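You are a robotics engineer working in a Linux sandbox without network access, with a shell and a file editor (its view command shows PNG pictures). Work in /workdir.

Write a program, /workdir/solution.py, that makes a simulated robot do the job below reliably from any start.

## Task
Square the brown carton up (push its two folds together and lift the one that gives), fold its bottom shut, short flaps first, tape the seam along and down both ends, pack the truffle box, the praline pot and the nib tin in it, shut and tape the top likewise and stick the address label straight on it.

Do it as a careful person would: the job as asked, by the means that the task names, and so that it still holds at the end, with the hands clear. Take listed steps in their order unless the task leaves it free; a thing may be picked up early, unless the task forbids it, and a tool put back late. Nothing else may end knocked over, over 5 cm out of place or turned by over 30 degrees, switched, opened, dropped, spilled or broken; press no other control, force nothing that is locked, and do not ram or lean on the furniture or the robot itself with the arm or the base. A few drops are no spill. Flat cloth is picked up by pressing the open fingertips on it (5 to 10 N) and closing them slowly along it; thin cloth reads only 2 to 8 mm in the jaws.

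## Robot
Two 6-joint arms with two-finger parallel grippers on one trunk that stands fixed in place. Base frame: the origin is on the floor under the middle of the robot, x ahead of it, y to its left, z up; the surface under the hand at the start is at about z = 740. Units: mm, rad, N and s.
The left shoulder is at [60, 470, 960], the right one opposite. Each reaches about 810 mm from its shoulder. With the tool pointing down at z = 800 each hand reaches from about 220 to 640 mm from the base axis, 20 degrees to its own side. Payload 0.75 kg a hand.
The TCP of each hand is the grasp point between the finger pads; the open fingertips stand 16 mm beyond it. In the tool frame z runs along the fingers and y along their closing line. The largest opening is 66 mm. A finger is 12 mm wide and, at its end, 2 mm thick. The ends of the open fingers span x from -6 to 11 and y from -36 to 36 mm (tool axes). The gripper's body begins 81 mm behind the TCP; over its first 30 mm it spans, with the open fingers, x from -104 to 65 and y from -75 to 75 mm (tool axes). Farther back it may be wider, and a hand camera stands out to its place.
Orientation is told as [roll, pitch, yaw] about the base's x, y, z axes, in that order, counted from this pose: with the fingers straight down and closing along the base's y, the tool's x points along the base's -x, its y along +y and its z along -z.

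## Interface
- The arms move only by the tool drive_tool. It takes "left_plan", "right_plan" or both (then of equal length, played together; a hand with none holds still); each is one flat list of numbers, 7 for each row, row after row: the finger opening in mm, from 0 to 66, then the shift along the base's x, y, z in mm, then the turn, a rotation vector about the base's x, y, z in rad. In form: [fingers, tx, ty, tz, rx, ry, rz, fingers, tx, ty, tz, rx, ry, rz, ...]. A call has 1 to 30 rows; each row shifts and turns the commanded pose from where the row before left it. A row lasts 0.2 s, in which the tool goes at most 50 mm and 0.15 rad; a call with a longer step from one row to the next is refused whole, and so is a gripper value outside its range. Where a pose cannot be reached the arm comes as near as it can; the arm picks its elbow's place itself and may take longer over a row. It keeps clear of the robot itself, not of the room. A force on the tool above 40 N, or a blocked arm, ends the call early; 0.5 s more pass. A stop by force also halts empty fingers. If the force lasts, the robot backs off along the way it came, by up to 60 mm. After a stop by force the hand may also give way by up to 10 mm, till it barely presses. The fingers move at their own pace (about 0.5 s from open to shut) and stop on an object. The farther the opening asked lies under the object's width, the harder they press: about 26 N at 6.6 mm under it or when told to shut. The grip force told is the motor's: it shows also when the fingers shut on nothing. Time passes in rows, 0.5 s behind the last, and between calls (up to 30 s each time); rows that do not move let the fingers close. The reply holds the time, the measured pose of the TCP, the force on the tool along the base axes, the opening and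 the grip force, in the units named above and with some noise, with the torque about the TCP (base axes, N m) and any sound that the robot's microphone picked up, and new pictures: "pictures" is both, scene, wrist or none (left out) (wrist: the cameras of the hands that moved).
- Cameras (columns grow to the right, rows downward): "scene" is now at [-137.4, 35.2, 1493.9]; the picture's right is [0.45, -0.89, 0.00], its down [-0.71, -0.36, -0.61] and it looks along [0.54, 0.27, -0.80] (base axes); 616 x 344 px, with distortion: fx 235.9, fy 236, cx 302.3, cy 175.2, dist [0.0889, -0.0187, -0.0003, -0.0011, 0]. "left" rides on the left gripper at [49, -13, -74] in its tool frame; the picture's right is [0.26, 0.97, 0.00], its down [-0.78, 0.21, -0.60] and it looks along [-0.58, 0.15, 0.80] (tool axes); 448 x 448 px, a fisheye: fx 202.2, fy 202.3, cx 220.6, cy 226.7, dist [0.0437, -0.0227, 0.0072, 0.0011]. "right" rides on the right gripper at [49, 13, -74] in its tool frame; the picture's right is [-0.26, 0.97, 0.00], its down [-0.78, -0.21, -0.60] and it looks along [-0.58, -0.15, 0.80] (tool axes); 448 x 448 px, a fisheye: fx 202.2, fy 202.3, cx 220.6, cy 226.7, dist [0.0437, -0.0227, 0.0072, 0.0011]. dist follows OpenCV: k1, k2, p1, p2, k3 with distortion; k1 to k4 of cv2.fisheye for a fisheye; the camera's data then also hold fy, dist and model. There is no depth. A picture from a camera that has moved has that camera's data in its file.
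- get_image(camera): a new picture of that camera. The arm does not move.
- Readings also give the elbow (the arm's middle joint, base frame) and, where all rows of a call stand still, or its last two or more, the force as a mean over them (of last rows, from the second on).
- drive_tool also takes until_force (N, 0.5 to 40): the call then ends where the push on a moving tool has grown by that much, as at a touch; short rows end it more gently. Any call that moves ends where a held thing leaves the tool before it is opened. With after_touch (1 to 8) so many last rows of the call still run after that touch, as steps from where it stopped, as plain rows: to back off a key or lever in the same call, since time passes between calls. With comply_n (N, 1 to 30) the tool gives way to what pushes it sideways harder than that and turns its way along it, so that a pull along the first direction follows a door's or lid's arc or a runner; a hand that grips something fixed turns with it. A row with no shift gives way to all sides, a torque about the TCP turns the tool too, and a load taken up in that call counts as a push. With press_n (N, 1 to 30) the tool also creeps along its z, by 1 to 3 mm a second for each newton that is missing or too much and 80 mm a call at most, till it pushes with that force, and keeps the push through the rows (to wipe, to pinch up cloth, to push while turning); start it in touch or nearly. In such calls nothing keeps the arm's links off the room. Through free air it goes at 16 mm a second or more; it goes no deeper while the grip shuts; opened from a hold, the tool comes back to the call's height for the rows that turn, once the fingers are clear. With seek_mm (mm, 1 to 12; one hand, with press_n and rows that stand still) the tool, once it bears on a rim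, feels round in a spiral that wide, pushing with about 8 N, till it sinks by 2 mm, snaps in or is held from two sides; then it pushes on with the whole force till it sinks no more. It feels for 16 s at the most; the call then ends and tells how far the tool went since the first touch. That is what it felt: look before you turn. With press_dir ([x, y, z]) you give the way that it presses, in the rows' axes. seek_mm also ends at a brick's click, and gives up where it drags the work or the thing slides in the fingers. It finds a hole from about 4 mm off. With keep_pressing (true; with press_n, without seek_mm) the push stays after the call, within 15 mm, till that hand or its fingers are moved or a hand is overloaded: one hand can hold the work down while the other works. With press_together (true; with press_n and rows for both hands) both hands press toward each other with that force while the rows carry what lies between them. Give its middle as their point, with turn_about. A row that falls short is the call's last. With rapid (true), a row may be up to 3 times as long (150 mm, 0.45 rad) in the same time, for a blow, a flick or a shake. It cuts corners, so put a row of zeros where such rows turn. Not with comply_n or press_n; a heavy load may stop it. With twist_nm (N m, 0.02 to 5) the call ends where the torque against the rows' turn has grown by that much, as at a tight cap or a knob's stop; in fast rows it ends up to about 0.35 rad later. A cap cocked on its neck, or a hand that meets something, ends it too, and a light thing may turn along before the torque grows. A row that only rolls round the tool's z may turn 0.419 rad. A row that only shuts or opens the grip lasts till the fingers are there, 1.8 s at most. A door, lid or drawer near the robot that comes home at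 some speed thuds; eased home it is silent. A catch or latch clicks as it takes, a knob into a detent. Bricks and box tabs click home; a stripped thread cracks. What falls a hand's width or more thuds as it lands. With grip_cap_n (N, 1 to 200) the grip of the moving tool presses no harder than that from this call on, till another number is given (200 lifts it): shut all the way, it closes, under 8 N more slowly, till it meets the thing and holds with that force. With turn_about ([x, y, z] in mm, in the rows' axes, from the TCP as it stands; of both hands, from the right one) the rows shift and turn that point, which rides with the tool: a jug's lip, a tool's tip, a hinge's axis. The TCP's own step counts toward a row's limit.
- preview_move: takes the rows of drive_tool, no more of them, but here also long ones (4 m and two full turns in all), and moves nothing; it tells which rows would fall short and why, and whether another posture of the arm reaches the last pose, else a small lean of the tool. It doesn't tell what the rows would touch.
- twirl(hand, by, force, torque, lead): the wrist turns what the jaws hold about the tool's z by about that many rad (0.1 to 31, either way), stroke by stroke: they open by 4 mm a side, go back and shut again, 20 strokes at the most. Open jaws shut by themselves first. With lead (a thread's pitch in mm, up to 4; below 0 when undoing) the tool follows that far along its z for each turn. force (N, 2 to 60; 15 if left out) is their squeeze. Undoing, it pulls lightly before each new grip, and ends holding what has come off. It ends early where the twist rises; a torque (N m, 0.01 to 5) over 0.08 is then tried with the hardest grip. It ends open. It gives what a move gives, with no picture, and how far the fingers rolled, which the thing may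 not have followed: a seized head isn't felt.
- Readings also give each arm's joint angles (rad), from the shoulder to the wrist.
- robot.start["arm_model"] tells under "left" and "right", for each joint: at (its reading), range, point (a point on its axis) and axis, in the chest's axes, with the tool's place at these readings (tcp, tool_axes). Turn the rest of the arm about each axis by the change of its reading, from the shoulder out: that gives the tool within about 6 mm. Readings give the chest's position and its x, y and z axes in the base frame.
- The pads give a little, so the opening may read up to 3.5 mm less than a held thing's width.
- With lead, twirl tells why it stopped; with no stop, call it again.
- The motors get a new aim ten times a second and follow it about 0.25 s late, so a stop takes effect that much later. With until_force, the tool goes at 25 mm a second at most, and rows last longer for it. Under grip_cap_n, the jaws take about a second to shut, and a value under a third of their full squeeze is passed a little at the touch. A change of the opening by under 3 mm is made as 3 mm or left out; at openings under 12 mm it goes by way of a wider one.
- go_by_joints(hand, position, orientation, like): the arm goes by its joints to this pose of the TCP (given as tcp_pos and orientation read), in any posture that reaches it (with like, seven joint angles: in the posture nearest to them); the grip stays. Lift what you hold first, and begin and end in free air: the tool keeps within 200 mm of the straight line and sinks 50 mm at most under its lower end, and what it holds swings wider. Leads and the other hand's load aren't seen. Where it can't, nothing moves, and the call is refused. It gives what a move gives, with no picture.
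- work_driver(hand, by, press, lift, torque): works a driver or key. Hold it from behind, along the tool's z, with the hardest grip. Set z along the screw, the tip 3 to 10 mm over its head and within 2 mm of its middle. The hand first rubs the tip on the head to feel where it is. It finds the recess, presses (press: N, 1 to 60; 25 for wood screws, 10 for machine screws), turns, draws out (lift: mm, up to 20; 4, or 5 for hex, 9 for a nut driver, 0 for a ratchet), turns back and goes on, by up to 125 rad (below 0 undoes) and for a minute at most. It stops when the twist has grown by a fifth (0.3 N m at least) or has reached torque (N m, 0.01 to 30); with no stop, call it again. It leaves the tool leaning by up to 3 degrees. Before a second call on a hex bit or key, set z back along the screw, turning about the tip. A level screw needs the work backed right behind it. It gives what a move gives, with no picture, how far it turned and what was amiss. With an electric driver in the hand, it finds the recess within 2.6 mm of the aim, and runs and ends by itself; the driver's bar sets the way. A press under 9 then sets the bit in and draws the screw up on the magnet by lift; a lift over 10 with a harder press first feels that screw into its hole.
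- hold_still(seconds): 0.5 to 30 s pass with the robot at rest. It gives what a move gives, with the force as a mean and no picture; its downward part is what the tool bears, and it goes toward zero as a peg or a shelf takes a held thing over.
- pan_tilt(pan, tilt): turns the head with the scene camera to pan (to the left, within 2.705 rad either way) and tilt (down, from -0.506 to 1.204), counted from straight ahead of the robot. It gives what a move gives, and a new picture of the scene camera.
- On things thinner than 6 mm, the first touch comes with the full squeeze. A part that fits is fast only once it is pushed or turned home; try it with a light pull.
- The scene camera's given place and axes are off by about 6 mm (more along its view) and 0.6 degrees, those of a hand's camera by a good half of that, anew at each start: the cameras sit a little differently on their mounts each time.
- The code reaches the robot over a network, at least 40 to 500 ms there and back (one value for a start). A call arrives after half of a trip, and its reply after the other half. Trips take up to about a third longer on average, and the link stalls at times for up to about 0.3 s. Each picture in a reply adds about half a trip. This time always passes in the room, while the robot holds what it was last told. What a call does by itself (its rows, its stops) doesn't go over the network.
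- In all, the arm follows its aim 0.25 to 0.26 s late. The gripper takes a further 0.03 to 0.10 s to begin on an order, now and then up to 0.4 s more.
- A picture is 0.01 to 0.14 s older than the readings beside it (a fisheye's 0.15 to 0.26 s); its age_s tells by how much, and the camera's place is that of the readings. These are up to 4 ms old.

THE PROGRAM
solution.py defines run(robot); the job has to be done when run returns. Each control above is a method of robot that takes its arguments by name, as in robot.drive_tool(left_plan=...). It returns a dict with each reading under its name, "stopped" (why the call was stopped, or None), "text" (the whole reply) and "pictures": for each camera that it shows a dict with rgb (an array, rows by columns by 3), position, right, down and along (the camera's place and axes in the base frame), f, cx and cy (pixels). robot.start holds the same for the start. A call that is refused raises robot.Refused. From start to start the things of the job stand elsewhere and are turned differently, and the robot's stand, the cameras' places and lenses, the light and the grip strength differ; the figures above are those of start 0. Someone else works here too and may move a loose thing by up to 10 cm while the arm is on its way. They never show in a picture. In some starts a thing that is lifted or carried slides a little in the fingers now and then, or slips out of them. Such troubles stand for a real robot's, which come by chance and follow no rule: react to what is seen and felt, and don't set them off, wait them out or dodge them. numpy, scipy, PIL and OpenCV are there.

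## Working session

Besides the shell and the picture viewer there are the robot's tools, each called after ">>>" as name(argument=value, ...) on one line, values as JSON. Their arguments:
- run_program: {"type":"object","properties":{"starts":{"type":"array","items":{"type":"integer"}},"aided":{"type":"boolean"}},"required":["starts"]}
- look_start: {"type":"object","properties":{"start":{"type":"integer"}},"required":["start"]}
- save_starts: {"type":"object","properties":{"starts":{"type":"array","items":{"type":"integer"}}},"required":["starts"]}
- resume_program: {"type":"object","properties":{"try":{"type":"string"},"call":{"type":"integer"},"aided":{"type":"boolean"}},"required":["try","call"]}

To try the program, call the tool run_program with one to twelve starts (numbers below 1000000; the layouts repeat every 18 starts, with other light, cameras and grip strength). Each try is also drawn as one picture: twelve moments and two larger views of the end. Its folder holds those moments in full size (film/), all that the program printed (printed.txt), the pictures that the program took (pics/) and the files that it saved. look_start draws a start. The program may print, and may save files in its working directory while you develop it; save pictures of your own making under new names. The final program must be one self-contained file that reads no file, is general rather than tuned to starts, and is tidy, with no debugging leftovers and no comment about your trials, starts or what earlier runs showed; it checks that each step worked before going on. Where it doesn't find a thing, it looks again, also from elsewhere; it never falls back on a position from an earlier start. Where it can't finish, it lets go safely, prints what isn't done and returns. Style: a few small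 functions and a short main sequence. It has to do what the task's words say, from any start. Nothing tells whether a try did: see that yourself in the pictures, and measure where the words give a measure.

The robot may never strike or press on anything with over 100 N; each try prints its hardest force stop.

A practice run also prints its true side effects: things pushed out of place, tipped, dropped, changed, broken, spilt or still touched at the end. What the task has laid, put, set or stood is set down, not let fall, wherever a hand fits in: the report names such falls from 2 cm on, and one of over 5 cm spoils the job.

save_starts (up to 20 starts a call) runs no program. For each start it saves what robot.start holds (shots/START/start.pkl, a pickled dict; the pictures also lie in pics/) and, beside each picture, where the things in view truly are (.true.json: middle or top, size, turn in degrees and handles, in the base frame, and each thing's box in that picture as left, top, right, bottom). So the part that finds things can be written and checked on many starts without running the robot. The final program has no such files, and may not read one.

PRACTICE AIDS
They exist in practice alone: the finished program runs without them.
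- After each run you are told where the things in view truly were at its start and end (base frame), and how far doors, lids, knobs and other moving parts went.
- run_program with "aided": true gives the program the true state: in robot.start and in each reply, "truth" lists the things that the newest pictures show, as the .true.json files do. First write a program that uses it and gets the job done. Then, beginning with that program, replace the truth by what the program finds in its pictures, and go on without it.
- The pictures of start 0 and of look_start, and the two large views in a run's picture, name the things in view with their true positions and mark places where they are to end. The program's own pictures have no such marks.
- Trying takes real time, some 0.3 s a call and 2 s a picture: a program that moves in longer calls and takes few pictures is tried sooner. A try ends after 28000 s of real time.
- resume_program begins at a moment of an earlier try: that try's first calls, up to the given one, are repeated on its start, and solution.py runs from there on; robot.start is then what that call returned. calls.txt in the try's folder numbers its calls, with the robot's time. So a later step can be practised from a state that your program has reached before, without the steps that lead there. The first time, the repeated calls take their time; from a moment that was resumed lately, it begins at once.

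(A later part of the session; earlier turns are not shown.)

```bash
cd /workdir && wc -l fin/*.py dev/*.py
```

```text
   161 fin/1_kin.py
   165 fin/2_shapes.py
   159 fin/3_vision.py
   170 fin/4_motion.py
   157 fin/5_setup.py
   266 fin/6_close.py
    11 fin/7_pack.py
    11 fin/9_main.py
    27 dev/box1.py
    11 dev/build.py
    34 dev/cam.py
    21 dev/dry.py
    49 dev/dry2.py
    22 dev/e1.py
    35 dev/e10.py
     7 dev/e11.py
    13 dev/e12.py
    12 dev/e13.py
    12 dev/e14.py
    17 dev/e15.py
     7 dev/e16.py
    16 dev/e17.py
    19 dev/e18.py
    14 dev/e19.py
    40 dev/e2.py
    21 dev/e20.py
     4 dev/e21.py
     6 dev/e22.py
     3 dev/e23.py
    32 dev/e24.py
    29 dev/e25.py
    28 dev/e26.py
     2 dev/e27.py
    21 dev/e28.py
     6 dev/e29.py
    37 dev/e3.py
     2 dev/e30.py
     2 dev/e31.py
     6 dev/e32.py
     6 dev/e33.py
     2 dev/e34.py
    27 dev/e35.py
    35 dev/e4.py
    12 dev/e5.py
    22 dev/e6.py
    43 dev/e7.py
     5 dev/e8.py
    45 dev/e9.py
    33 dev/fit0.py
    38 dev/fit1.py
    30 dev/flip1.py
    43 dev/fold1.py
    33 dev/gun1.py
   100 dev/harness.py
    23 dev/label1.py
    21 dev/layouts.py
    79 dev/lib0.py
   182 dev/lib1.py
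    11 dev/mont.py
    28 dev/open1.py
    55 dev/pack1.py
    10 dev/plot.py
    61 dev/pnp0.py
    37 dev/servo0.py
    25 dev/servo1.py
    20 dev/show.py
     8 dev/smoke.py
    16 dev/stand1.py
     6 dev/stubs.py
    28 dev/tape1.py
    39 dev/tape2.py
    42 dev/tape3.py
    20 dev/tc.py
    41 dev/top1.py
    29 dev/tumble1.py
    41 dev/v.py
     9 dev/zl.py
  2960 total
```

```bash
cd /workdir && cat fin/1_kin.py fin/2_shapes.py
```

```text
"""Sets up, packs, tapes and labels a shipping carton with two arms. Units: mm, N; angles as noted."""
from collections import namedtuple
from functools import cache

import cv2
import numpy as np
from scipy.ndimage import map_coordinates
from scipy.spatial.transform import Rotation

X, Y, Z = np.eye(3)
FLAT = X + Y
TABLE = 740.0
HANDS = {"left": -1, "right": 1}
rad, norm = np.radians, np.linalg.norm


class Trouble(Exception):
    """A step did not come out as it should."""


def require(condition, complaint):
    if not condition:
        raise Trouble(complaint)


# ---------------------------------------------------------------- geometry

def vec(*values):
    return np.array(values, float)


def unit(v):
    return v / norm(v, axis=-1, keepdims=True)


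def grid(*axes):
    return np.stack(np.meshgrid(*axes, indexing="ij"), -1).reshape(-1, len(axes)).astype(float)


def turn(rotvec):
    return cv2.Rodrigues(np.array(rotvec, float))[0]


def rotvec(R):
    return Rotation.from_matrix(R).as_rotvec()


def wrap(angle, period=2 * np.pi):
    return (angle + period / 2) % period - period / 2


def level(azimuth):
    return vec(np.cos(rad(azimuth)), np.sin(rad(azimuth)), 0)


def heading(v):
    return np.degrees(np.arctan2(v[1], v[0]))


def yawed(azimuth):
    return turn(Z * rad(azimuth))


def frame(z, y):
    return np.c_[np.cross(y, z), y, z]


DOWN = frame(-Z, Y)


def lean(azimuth, tilt, roll=0):
    """Fingers down, tipped towards an azimuth (degrees); at roll 0 they close along a level line."""
    return yawed(azimuth) @ turn(-Y * rad(tilt)) @ DOWN @ yawed(roll)


# ---------------------------------------------------------------- arm model

UPPER_ARM, BEND, FOREARM, HAND = 305.9, 0.1961, 300.0, 200.0
LOWEST = vec(-3.054, -1.815, 0.25, -3.054, -1.832, -3.054)
HIGHEST = vec(3.054, 1.2217, 2.9, 3.054, 2.199, 3.054)


def shoulder(hand):
    return vec(60, -470 * HANDS[hand], 960)


def chain(hand, q):
    """Points on the six joint axes and the TCP, the axes, and the tool's orientation."""
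    side = HANDS[hand]
    waist = turn(Z * side * q[0])
    forearm = waist @ turn(Y * (q[1] + q[2]))
    rolled = forearm @ turn(Z * side * q[3])
    R = rolled @ turn(Y * q[4]) @ turn(Z * side * q[5])
    base = shoulder(hand)
    elbow = base + waist @ turn(Y * (q[1] + BEND))[:, 2] * UPPER_ARM
    wrist = elbow + forearm[:, 2] * FOREARM
    axes = [Z * side, waist[:, 1], waist[:, 1], forearm[:, 2] * side, rolled[:, 1], R[:, 2] * side]
    return np.array([base, base, elbow, elbow, wrist, wrist, wrist + R[:, 2] * HAND]), np.array(axes), R


def forward(hand, q):
    points, _, R = chain(hand, q)
    return points[-1], R


def inverse(hand, p, R, near=None):
    """Joint angles for a pose: the wrist posture nearest to `near`, else the one bent forwards."""
    side, reach = HANDS[hand], p - R[:, 2] * HAND - shoulder(hand)
    waist, d = np.arctan2(reach[1], reach[0]), np.clip(norm(reach), 20, UPPER_ARM + FOREARM - 0.01)
    lift = np.arccos(reach[2] / norm(reach)) - np.arccos((UPPER_ARM ** 2 + d * d - FOREARM ** 2) / (2 * UPPER_ARM * d)) - BEND
    elbow = np.pi - np.arccos((UPPER_ARM ** 2 + FOREARM ** 2 - d * d) / (2 * UPPER_ARM * FOREARM)) + BEND
    M = (turn(Z * waist) @ turn(Y * (lift + elbow))).T @ R
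    q = vec(side * waist, lift, elbow, side * np.arctan2(M[1, 2], M[0, 2]), np.arccos(np.clip(M[2, 2], -1, 1)),
            side * np.arctan2(M[2, 1], -M[2, 0]))
    if near is None:
        return q
    flipped = q * vec(1, 1, 1, 1, -1, 1) + vec(0, 0, 0, np.pi, 0, np.pi)
    return min((near + wrap(option - near) for option in (q, flipped)), key=lambda option: abs(option - near).sum())


def margin(q):
    return np.minimum(q - LOWEST, HIGHEST - q).min()


def torques(hand, q, force, point):
    """Joint torques (N m) of a force at a point given in the tool's axes."""
    points, axes, R = chain(hand, q)
    return (np.cross(axes, points[-1] + R @ point - points[:-1]) @ force) / 1000


def sag(q):
    """How far each joint's reading comes to rest from its command under the arm's own weight."""
    upper, fore = np.sin(q[1] + BEND), np.sin(q[1] + q[2])
    hand = np.sin(q[4]) * np.cos(q[3]) * np.cos(q[1] + q[2]) + np.cos(q[4]) * fore
    return vec(0, upper + 17.5 * fore + 1.2 * hand, 10.2 * fore + 10 * hand, -9 * np.sin(q[4]) * np.sin(q[3]) * fore, 0, 0) / 1000


# A calibration holds the camera's turn and shift on its mount, the joints' offsets, and the shoulder's shift and tilt.
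CAMERA_SPREAD = vec(*[0.008] * 3, *[4] * 3, *[0] * 11)
ARM_SPREAD = vec(*[0.005] * 3, *[2.5] * 3, 0.02, 0.01, 0.01, 0.05, 0.05, 0.05, 5, 5, 3, 0.005, 0.005)


def true_pose(hand, q, calibration):
    (p, R), tilt = forward(hand, q + calibration[6:12]), turn([*calibration[15:], 0])
    return shoulder(hand) + calibration[12:15] + tilt @ (p - shoulder(hand)), tilt @ R


def joints_for(hand, p, R, calibration, near=None):
    tilt, offsets = turn([*calibration[15:], 0]), calibration[6:12]
    p = shoulder(hand) + (p - shoulder(hand) - calibration[12:15]) @ tilt
    return inverse(hand, p, tilt.T @ R, None if near is None else near + offsets) - offsets


def tool_pose(reply, hand):
    return vec(*reply[hand + "_tcp_pos"]), Rotation.from_euler("xyz", reply[hand + "_orientation"]).as_matrix() @ DOWN


def joint_reading(reply, hand):
    return inverse(hand, *tool_pose(reply, hand), np.delete(vec(*reply[hand + "_joint angles"]), 2))


# ---------------------------------------------------------------- the things, as sets of convex solids

CORNERS = grid((-1, 1), (-1, 1), (-1, 1))
WALLS = ("left", "right", "near", "far")
LOWER, UPPER = -1, 1


def block(middle, *halves):
    return middle + CORNERS @ np.array(halves, float)


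def ring(middle, radius):
    return middle + np.array([level(azimuth) for azimuth in range(0, 360, 15)]) * radius


def drum(middle, radius, half_height):
    return np.vstack([ring(middle + Z * z, radius) for z in (-half_height, half_height)])


OUTWARDS = np.vstack([ring(0 * Z, 1), Z])


class Thing:
    """A rigid thing at `place` (x, y, yaw). It is found by its patches of colour, then by the outline of its parts."""

    def __init__(self, name, colour, patches, yaws, parts, other_parts=()):
        self.name, self.colour, self.patches, self.yaws = name, colour, patches, yaws
        self.parts, self.bulk, self.size = parts, [*parts, *other_parts], parts[0].max(0)
        self.place, self.spread = np.zeros(3), vec(15, 15, 10 * (len(yaws) > 1))

    def at(self, points):
        return points @ yawed(self.place[2]).T + vec(*self.place[:2], TABLE)

    def solids(self):
        return [self.at(part) for part in self.parts]


def distance(thing, points):
    """How near any of the points comes to a thing, from the side or from above."""
    reach = (points - vec(*thing.place[:2], TABLE)) @ yawed(thing.place[2]) @ OUTWARDS.T
    return min((reach - (part @ OUTWARDS.T).max(0)).max(1).min() for part in thing.bulk)


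def truffle_box():
    patches = {"red": grid(range(-60, 61, 15), (-18, 0, 18), (10, 34))}
    return Thing("truffle box", "red", patches, range(-90, 90, 15), [block(Z * 17, X * 65, Y * 22.5, Z * 17)])


def praline_pot():
    return Thing("praline pot", "amber", {"gold": ring(Z * 67, 17), "amber": ring(Z * 25, 17)}, [0], [drum(Z * 33.5, 27, 33.5)])


def nib_tin():
    patches = {"teal": np.vstack([ring(Z * z, 27)[8:17] for z in (6, 30, 54)])}
    return Thing("nib tin", None, patches, [0], [drum(Z * 36, 28, 36)])


def address_label():
    border = np.vstack([grid(range(-20, 81, 20), (-49, 49), [75]), grid([72], range(-40, 41, 20), [75])])
    patches = {"white": grid(range(-45, 46, 15), (-31, 31), [75]), "dark": border}
    sheet, feeder = block(Z * 75, X * 57, Y * 38, Z * 0.2), block(vec(27, 0, 37), X * 60, Y * 60, Z * 37)
    return Thing("address label", "white", patches, range(-60, 61, 10), [sheet], [feeder])


GUN_AXIS, GUN_ROLL, GUN_ROLLER = 29.0, vec(35, 7.5, 0), vec(141.5, -51, 0)
GUN_HANDLE = block(vec(-90, -17, 0), X * 63.5, Y * 11, Z * 16)
GUN_BULK = block(vec(70, -5, 0), X * 85, Y * 62, Z * 29)


def tape_gun():
    patches = {"red": np.vstack([grid(range(-145, -30, 10), [-17], [40]), ring(GUN_ROLL + Z * 56, 22)[::2]]),
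               "orange": ring(GUN_ROLL + Z * 53, 47)}
    parts = [drum(GUN_ROLL + Z * GUN_AXIS, 55, 24), GUN_HANDLE + Z * GUN_AXIS]
    return Thing("tape gun", "amber", patches, range(-60, 61, 6), parts, [block(vec(110, -30, GUN_AXIS), X * 45, Y * 35, Z * 27)])


class Carton:
    """`place` is x, y, yaw and the corners' angle. While it lies, its near wall is the roof and its lower end faces the robot."""
    name, colour, yaws, bulk = "carton", "card", range(50, 141, 5), [block(Z * 87, X * 114, Y * 79, Z * 87)]

    def __init__(self):
        self.place, self.spread, self.standing = vec(0, 0, 0, 2), vec(15, 15, 5, 0), False
        self.flaps = {(wall, end): np.zeros(1) for wall in WALLS for end in (LOWER, UPPER)}

    @property
    def pose(self):
        x, y, yaw, corner = self.place
        along = level(yaw)
        if not self.standing:
            return vec(x, y, TABLE + 4 + 75 * np.sin(rad(corner))), np.c_[along, Z, np.cross(along, Z)]
        return vec(x, y, TABLE + (50 if self.flaps["far", LOWER] > 45 else 124)), yawed(yaw)

    @property
    def rim(self):
        """The height above which a hand passes over the open flaps."""
        return self.pose[0][2] + 148

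    def top(self, along=0, far=0, up=0):
        """A point counted from the middle of the shut top; the seam runs towards the left wall."""
        p, R = self.pose
        return p + R @ vec(along, -far, 50 + up)

    def fold(self, walls, angle):
        for wall in walls:
            self.flaps[wall, UPPER][0] = angle

    def wall(self, name):
        """Middle, outward normal, direction of the flaps' creases and half length."""
        p, R = self.pose
        across = R @ level(180 - self.place[3])
        sign = 1 if name in ("left", "near") else -1
        if name in HANDS:
            out = np.cross(across, R[:, 2]) * sign
            return p + R[:, 0] * 110 * sign + out * 2, out, across, 75
        return p + (across * 75 + R[:, 1] * 2) * sign, R[:, 1] * sign, R[:, 0], 110

    def flap(self, name, angle, end=UPPER):
        """A flap's pivot, and its direction and outward normal when it is folded by `angle` degrees."""
        middle, out, _, _ = self.wall(name)
        axis, cos, sin = self.pose[1][:, 2] * end, np.cos(rad(angle)), np.sin(rad(angle))
        return middle + axis * (44 if name in HANDS else 48), axis * cos - out * sin, axis * sin + out * cos

    def solids(self):
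        solids = []
        for name in WALLS:
            middle, out, crease, half = self.wall(name)
            solids.append(block(middle, crease * (half + 1), out * 1.5, np.cross(out, crease) * 47.5))
            for end in (LOWER, UPPER):
                pivot, span, normal = self.flap(name, self.flaps[name, end][0], end)
                solids.append(block(pivot + span * 38, crease * (half - 2.4), span * 38, normal * 1.5))
        return solids

    @property
    def patches(self):
        points = np.vstack([solid[[0, 3, 4, 7]] * 0.9 + solid.mean(0) * 0.1 for solid in self.solids()])
        return {"card": (points - vec(*self.place[:2], TABLE)) @ yawed(self.place[2])}


def handle_grasp(pitch):
    """The tool's axes in the gun's, with the fingers across the handle and pointing `pitch` degrees towards the nose."""
    return frame(X * np.sin(rad(pitch)) - Z * np.cos(rad(pitch)), -Y)


class HeldGun:
    """The tape gun in a hand, told by its red hub. `slip` is how it has turned and slid in the fingers."""
    colour, grip, spread = "hub", vec(-41, -17, -4), vec(0.015, 0.06, 0.08, 5, 1, 3)

    def __init__(self, arm):
        self.arm, self.slip = arm, np.zeros(6)

    def in_tool(self, points):
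        return (points - self.grip - self.slip[3:]) @ turn(-self.slip[:3]) @ handle_grasp(53)

    def at(self, points):
        return self.arm.pose.p + self.in_tool(points) @ self.arm.pose.R.T

    def solids(self):
        return [self.at(ring(GUN_ROLL + Z * 25.5, 37))]

    def aim(self, point, spot, R):
        """The hand's pose that brings a point of the gun to a spot, with the gun's axes at R."""
        R = R @ turn(-self.slip[:3]) @ handle_grasp(53)
        return Aim(spot - R @ self.in_tool(point), R)
```

```bash
cd /workdir && cat fin/3_vision.py fin/4_motion.py
```

```text
# ---------------------------------------------------------------- vision

class View:
    """A picture whose camera is placed by the current calibration."""

    def __init__(self, name, picture, reply, calibration):
        self.name, self.picture, self.calibration, self.maps = name, picture, calibration, {}
        self.mount = vec(*picture["position"]), np.c_[picture["right"], picture["down"], picture["along"]]
        if name != "scene":
            p, R = tool_pose(reply, name)
            self.q, self.mount = joint_reading(reply, name), ((self.mount[0] - p) @ R, R.T @ self.mount[1])
        self.rgb = cv2.GaussianBlur(picture["rgb"].astype(np.float32) + 2, (0, 0), 0.6)
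        self.rgb /= self.table_colour()

    @property
    def pose(self):
        p, R = self.mount[0] + self.mount[1] @ self.calibration[3:6], self.mount[1] @ turn(self.calibration[:3])
        if self.name == "scene":
            return p, R
        tcp, tool = true_pose(self.name, self.q, self.calibration)
        return tcp + tool @ p, tool @ R

    def project(self, points):
        c, (p, R) = self.picture, self.pose
        local, k = (points - p) @ R, c["dist"]
        r = norm(local[..., :2], axis=-1, keepdims=True) + 1e-9
        angle = np.arctan2(r, local[..., 2:])
        if c["model"] == "fisheye":
            t = np.minimum(angle, 1.7)
            xy = local[..., :2] / r * t * np.polyval([*k[::-1], 1], t * t)
        else:
            t = np.tan(np.minimum(angle, 1.1))
            xy = local[..., :2] / r * t
            xy = xy * (np.polyval([k[4], k[1], k[0], 1], t * t) + 2 * xy @ [[k[3]], [k[2]]]) + t * t * [k[3], k[2]]
        return xy * [c["f"], c["fy"]] + [c["cx"], c["cy"]]

    def table_colour(self):
        rgb = sample(self.rgb, self.project(grid(range(280, 760, 12), range(-600, 420, 12), [TABLE])))
        rgb = rgb[(rgb.min(1) > 60) & (rgb.min(1) > 0.72 * rgb.max(1))]
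        return np.median(rgb, 0) if len(rgb) > 30 else vec(140, 145, 148)

    def likeness(self, colour):
        """How much each pixel looks like a material, from 0 to 1."""
        if colour not in self.maps:
            red, green, blue = np.moveaxis(self.rgb, -1, 0)
            warm, ruddy, lit = np.log(red / blue), np.log(red / green), (green - 0.2) / 0.1
            tests = {"card": [(warm - 0.24) / 0.48, (0.7 - ruddy) / 0.3, lit], "red": [(ruddy - 0.5) / 0.9, (red - 0.3) / 0.2],
                     "amber": [(warm - 0.5) / 0.9, (red - 0.4) / 0.2], "gold": [(warm - 0.62) / 0.2, (0.36 - ruddy) / 0.1, lit],
                     "orange": [(warm - 0.7) / 0.2, (0.7 - ruddy) / 0.2, (ruddy - 0.27) / 0.1], "hub": [(ruddy - 0.7) / 0.5],
                     "teal": [(-ruddy - 0.14) / 0.15, (green / blue - 0.85) / 0.1, lit], "dark": [(0.6 - green) / 0.3],
                     "white": [(green - 0.9) / 1.0, (0.3 - warm) / 0.2]}[colour]
            self.maps[colour] = np.clip(0.5 + np.min(tests, 0), 0, 1)
        return self.maps[colour]


def sample(image, pixels):
    flat = pixels.reshape(-1, 2)[:, ::-1].T
    layers = [map_coordinates(layer, flat, order=1, cval=1e-3) for layer in np.moveaxis(np.atleast_3d(image), -1, 0)]
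    return np.stack(layers, -1).reshape(pixels.shape[:-1] + image.shape[2:])


def outline(view, solids):
    """Points on the solids' common outline, as (corner, corner, share) rows, and their outward normals in the picture."""
    eye, corners, first = view.pose[0], np.vstack(solids), 0
    cover, marks = np.zeros(np.multiply(view.rgb.shape[:2], 2), np.uint8), []
    for solid in solids:
        look = unit(solid.mean(0) - eye)
        side = unit(np.cross(look, vec(0.6, 0.8, 0.01)))
        local = (solid - eye) @ frame(look, side)
        ring = first + cv2.convexHull(np.float32(local[:, :2] / np.maximum(local[:, 2:], 1)), returnPoints=False)[:, 0]
        rim = np.array([(a, b, share) for a, b in zip(ring, np.roll(ring, -1))
                        for count in [1 + int(norm(corners[a] - corners[b]) / 7)] for share in np.arange(count + 1) / (count + 1)])
        cv2.fillPoly(cover, [np.int32(view.project(between(corners, rim)) * 32)], 1, shift=4)
        marks.append(rim[rim[:, 2] > 0])
        first += len(solid)
    marks = np.vstack(marks)
    pixels = view.project(between(corners, marks))
    along = unit(view.project(between(corners, marks + [0, 0, 0.01])) - pixels + 1e-9)
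    normals = along[:, ::-1] * [1, -1]
    free = sample(cover, (pixels + normals * 1.2) * 2) + sample(cover, (pixels + normals * 4) * 2) == 0
    return marks[free], normals[free]


def between(corners, marks):
    share = marks[:, 2:]
    return corners[marks[:, 0].astype(int)] * (1 - share) + corners[marks[:, 1].astype(int)] * share


def match(view, thing, reach):
    """Pairs outline points with the nearest edge of the thing's colour (if it has none, with the sharpest edge)."""
    solids = thing.solids()
    marks, normals = outline(view, solids)
    pixels, steps = view.project(between(np.vstack(solids), marks)), np.arange(-reach - 3, reach + 3.1, 0.5)
    probes = pixels[:, None] + normals[:, None] * steps[:, None]
    rgb = sample(view.rgb, probes)
    clear = np.minimum(rgb[:, 13:, 1], rgb[:, :-13].max(2)) > (0.45 if thing.colour not in ("white", "hub") else 0.05)
    if thing.colour:
        like = sample(view.likeness(thing.colour), probes)
        inner, outer = like[:, 6:-7], like[:, 7:-6]
        edge = clear & (inner >= 0.5) & (outer < 0.5) & (like[:, 3:-10] > 0.6) & (like[:, 10:-3] < 0.4)
        offsets = steps[6:-7] + 0.5 * (inner - 0.5) / np.maximum(inner - outer, 1e-6)
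        merit = np.where(edge, 99 - abs(offsets), 0)
    else:
        jump = abs(np.log(rgb[:, 4:-9] / rgb[:, 9:-4])).max(2)
        merit, offsets = np.where(clear & (jump > 0.05), jump, 0), steps[6:-7] + 0.25 + 0 * jump
    best = np.arange(len(marks)), merit.argmax(1)
    found = merit[best] > 0
    visible = clear[:, clear.shape[1] // 2].sum()
    return marks[found], (pixels + normals * offsets[best][:, None])[found], normals[found], visible


def search(view, thing, xs, ys, yaws):
    """Puts the thing where its patches of colour fit best, and returns how well they do."""
    spots, best = grid(xs, ys, [TABLE]), 0
    patches = thing.patches
    for yaw in yaws:
        score = np.mean([sample(view.likeness(colour), view.project(spots[:, None] + points @ yawed(yaw).T)).mean(1)
                         for colour, points in patches.items()], 0)
        if score.max() > best:
            best, thing.place[:3] = score.max(), (*spots[score.argmax(), :2], yaw)
    return best


def adjust(views, thing, unknowns, reaches):
    """Fits (array, prior value, prior spread) unknowns in place so that the outline meets the pictures' edges.

    Returns for each view the share of the visible outline that does."""
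    slots = [(array, i, prior[i], spread[i]) for array, prior, spread in unknowns for i in np.flatnonzero(spread)]

    def misfit():
        corners = np.vstack(thing.solids())
        return np.concatenate([((view.project(between(corners, marks)) - pixels) * normals).sum(1)
                               for view, (marks, pixels, normals, _) in zip(views, matches)])

    for reach in reaches:
        matches = [match(view, thing, reach) for view in views]
        errors, slopes = misfit(), []
        for array, i, _, spread in slots:
            array[i] += spread / 1000
            slopes.append((misfit() - errors) * 1000)
            array[i] -= spread / 1000
        slopes, drift = np.array(slopes), vec(*[(array[i] - prior) / spread for array, i, prior, spread in slots])
        step = 0 * drift
        for _ in range(5):
            weighted = slopes * (1 / reach / (1 + ((errors + step @ slopes) / (reach / 4)) ** 2))
            step = -np.linalg.solve(weighted @ slopes.T + np.eye(len(slots)), weighted @ errors + drift)
        for (array, i, _, spread), change in zip(slots, step):
            array[i] += change * spread
    parts = np.split(misfit(), np.cumsum([len(found[0]) for found in matches]))
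    return vec(*[(abs(part) < 1.2).sum() / max(found[3], 8) for part, found in zip(parts, matches)])


def fit(views, thing, flaps=()):
    """Fits a thing's place, and the angles of the named upper flaps."""
    angles = [thing.flaps[name, UPPER] for name in flaps]
    unknowns = [(thing.place, thing.place.copy(), thing.spread)] + [(angle, angle.copy(), [15]) for angle in angles]
    return adjust(views, thing, unknowns, (8, 5, 3, 2, 2))


# ---------------------------------------------------------------- moving the arms

STIFFNESS, FRICTION = vec(43, 265, 227, 12, 37, 10), vec(1.5, 13, 5, 3, 3, 3) / 1000
NO_PUSH = np.zeros(3)
Aim = namedtuple("Aim", "p R opening push", defaults=(None, None))


def tips(point, R, opening=None, push=None):
    return Aim(point - 16 * R[:, 2], R, opening, push)


@cache
def hand_shape(hand, opening):
    """Points all over the fingers, the rail, the cameras and the wrist."""
    half = (66 if opening is None else opening) / 2
    fingers = [grid((2 - wide, 2 + wide), (-half - thick, -half, half, half + thick), [z])
               for z, wide, thick in ((16, 6, 2), (1, 12, 8), (-14, 19, 15), (-45, 30, 28))]
    camera = grid((36, 62), (-14, 14), (-60, -86)) + Y * 13 * HANDS[hand]
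    return np.vstack([*fingers, camera, grid((-25, 25), (-75, -38, 0, 38, 75), (-72, -100)),
                      grid((-45, -75, -104), (-22, 22), (-100, -130)), grid((-25, 25), (-30, 30), (-140, -200))])


class Arm:
    """Commands a soft arm so that it truly gets to its aim, and pushes there as asked."""

    def __init__(self, cell, hand):
        self.cell, self.hand, self.calibration = cell, hand, cell.calibrations[hand]
        self.opening, self.push, self.push_point, self.holding = 66, NO_PUSH, np.zeros(3), None
        self.aim, self.drag, self.command = self.q, np.zeros(6), forward(hand, self.q - sag(self.q))
        self.bias, self.error = np.zeros(6), np.zeros(6)

    @property
    def q(self):
        return joint_reading(self.cell.reply, self.hand)

    @property
    def width(self):
        return self.cell.reply[self.hand + "_width"]

    @property
    def pose(self):
        return Aim(*true_pose(self.hand, self.q, self.calibration))

    @property
    def goal(self):
        return Aim(*true_pose(self.hand, self.aim, self.calibration))

    def points(self, aim):
        return aim.p + hand_shape(self.hand, aim.opening) @ aim.R.T

    def ease(self, aim, things=()):
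        """The room (mm, or hundredths of a radian) that a pose leaves to the things, the robot and the joints' ends."""
        q, wrist = joints_for(self.hand, aim.p, aim.R, self.calibration), aim.p - aim.R[:, 2] * HAND
        span, points = norm(wrist - shoulder(self.hand)), self.points(aim)
        return min(100 * margin(q), 100 * q[4] - 20, 600 - span, span - 170, max(wrist[0] - 205, wrist[2] - 865),
                   *[distance(thing, points) for thing in things])

    def row(self, q, opening, push, bias):
        self.drag = np.clip(self.drag + (q - self.aim) / 0.003, -1, 1)
        self.aim, self.opening, self.push, self.bias = q, opening, push, bias
        p, R = forward(self.hand, q - sag(q) + FRICTION * self.drag + torques(self.hand, q, push, self.push_point) / STIFFNESS)
        shift, spin = p - bias[:3] - self.command[0], rotvec(turn(-bias[3:]) @ R @ self.command[1].T)
        excess = max(1, norm(shift) / 49.5, norm(spin) / 0.149)
        self.command = self.command[0] + shift / excess, turn(spin / excess) @ self.command[1]
        return [float(value) for value in (opening, *shift / excess, *spin / excess)]

    def move(self, way, **options):
        self.cell.move({self: way}, **options)

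    def shift(self, offset, opening=None, push=None, **options):
        self.move(Aim(self.goal.p + offset, self.goal.R, opening, push), **options)

    def grip(self, opening, hold=3, **options):
        self.shift(0 * Z, opening, hold=hold, trim=0, **options)

    def travel(self, aim, floor=950, load=(), swing=0.12, trim=0.6):
        """Goes by the joints, with the shoulder raised so that the hand and its load pass above `floor`."""
        def raised(q):
            p, R = true_pose(self.hand, q, self.calibration)
            low = np.vstack([self.points(Aim(p, R)), *[p + R @ point for point in load]])[:, 2].min()
            return q if low > floor - 3 or q[1] < -1 else raised(q - np.eye(6)[1] * (floor - low) / 800)

        end = joints_for(self.hand, aim.p, aim.R, self.calibration)
        way = np.array([self.aim, *map(raised, np.linspace(self.aim, end, 2 + int(abs(end - self.aim).max() / 0.15))), end])
        spots = np.array([forward(self.hand, q)[0] for q in way])
        rows = np.r_[0, np.cumsum(np.maximum(norm(np.diff(way, axis=0), axis=1) / swing, norm(np.diff(spots, axis=0), axis=1) / 30))]
        track = np.array([np.interp(np.linspace(0, rows[-1], 2 + int(rows[-1])), rows, joint) for joint in way.T]).T
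        opening = self.opening if aim.opening is None else aim.opening
        self.cell.play({self: [(q, opening, self.push) for q in track[1:]]}, hold=1, trim=trim)

    def park(self, floor=950):
        self.travel(Aim(vec(320, -430 * HANDS[self.hand], 1060), lean(0, 15)), floor, trim=0)


class Cell:
    """The robot, and what it knows of the things on its table."""

    def __init__(self, robot):
        self.robot, self.reply = robot, robot.start
        self.calibrations = {camera: np.zeros(17) for camera in (*HANDS, "scene")}
        self.left, self.right = self.arms = [Arm(self, hand) for hand in HANDS]
        self.carton, self.gun, self.label = Carton(), tape_gun(), address_label()
        self.goods = [truffle_box(), praline_pot(), nib_tin()]

    @property
    def others(self):
        return [*self.goods, self.gun, self.label]

    def both(self, left_way, right_way, **options):
        self.move({self.left: left_way, self.right: right_way}, **options)

    def move(self, ways, step=15, swing=0.11, hold=2, trim=0.8, **options):
        """Takes arms through their aims in straight lines, by `step` mm or `swing` rad a row."""
        tracks = {arm: [(arm.aim, arm.opening, arm.push)] for arm in ways}
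        for aims in zip(*[way if isinstance(way, list) else [way] for way in ways.values()]):
            starts = [true_pose(arm.hand, track[-1][0], arm.calibration) for arm, track in tracks.items()]
            legs = [(aim.p - p, rotvec(aim.R @ R.T)) for aim, (p, R) in zip(aims, starts)]
            count = 1 + int(max(max(norm(shift) / step, norm(spin) / swing) for shift, spin in legs))
            for (arm, track), aim, (p, R), (shift, spin) in zip(tracks.items(), aims, starts, legs):
                _, opening, push = track[-1]
                for share in np.arange(1, count + 1) / count:
                    q = joints_for(arm.hand, p + shift * share, turn(spin * share) @ R, arm.calibration, track[-1][0])
                    track.append((q, opening if aim.opening is None else aim.opening,
                                  push if aim.push is None else push + (aim.push - push) * share))
        self.play({arm: track[1:] for arm, track in tracks.items()}, hold, trim, **options)

    def play(self, tracks, hold, trim, **options):
        """Sends the rows. In free air, `trim` is the share of the remaining error that the next move makes up for."""
        for arm, track in tracks.items():
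            require(min(margin(q) for q, *_ in track) > 0, f"the {arm.hand} arm cannot reach its aim")
            biases = np.linspace(arm.bias, arm.bias + arm.error, len(track) + 1)[1:]
            track[:] = [(*state, bias) for state, bias in zip(track, biases)]
            track += track[-1:] * hold
        done = 0
        while done < len(track):
            plans = {arm.hand + "_plan": sum((arm.row(*state) for state in tracks[arm][done:done + 30]), []) for arm in tracks}
            self.reply = self.robot.drive_tool(**plans, **options)
            if not self.reply["stopped"] and "out of reach" not in self.reply["text"]:
                done += 30
                continue
            for arm in tracks:
                arm.aim, arm.command = arm.q, tool_pose(self.reply, arm.hand)
            let_go = "left the tool" in self.reply["text"] and not any(arm.holding for arm in tracks)
            require(let_go, f"a move was stopped ({self.reply['stopped']})")
            done += np.argmin([norm(q - arm.aim) for q, *_ in track[done:done + 30]])
        for arm in tracks:
            arm.error = trim * np.r_[arm.pose.p - arm.goal.p, 0.75 * rotvec(arm.pose.R @ arm.goal.R.T)]

    def wait(self, seconds):
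        self.reply = self.robot.hold_still(seconds=seconds)

    def look(self, *cameras):
        return [View(name, self.robot.get_image(camera=name)["pictures"][name], self.reply, self.calibrations[name])
                for name in cameras]

    def find(self, thing, view):
        """Looks for a thing all over the table."""
        score = search(view, thing, range(240, 740, 8), range(-620, 440, 8), thing.yaws)
        require(score > 0.2 and fit([view], thing).min() > 0.3, f"the {thing.name} is not to be seen")

    def track(self, thing, *cameras, flaps=()):
        """Measures a thing again, even if it has been shoved aside, and returns how far it has gone."""
        views, before = self.look("scene", *cameras), thing.place.copy()
        if fit(views, thing, flaps).min() < 0.6:
            xs, ys = before[:2, None] + np.arange(-130, 131, 5)
            search(views[0], thing, xs, ys, before[2] + np.arange(-40, 41, 5) * (thing.spread[2] > 0))
            require(fit(views, thing, flaps).min() > 0.5, f"the {thing.name} is not as it should be")
        return norm((thing.place - before)[:3])
```

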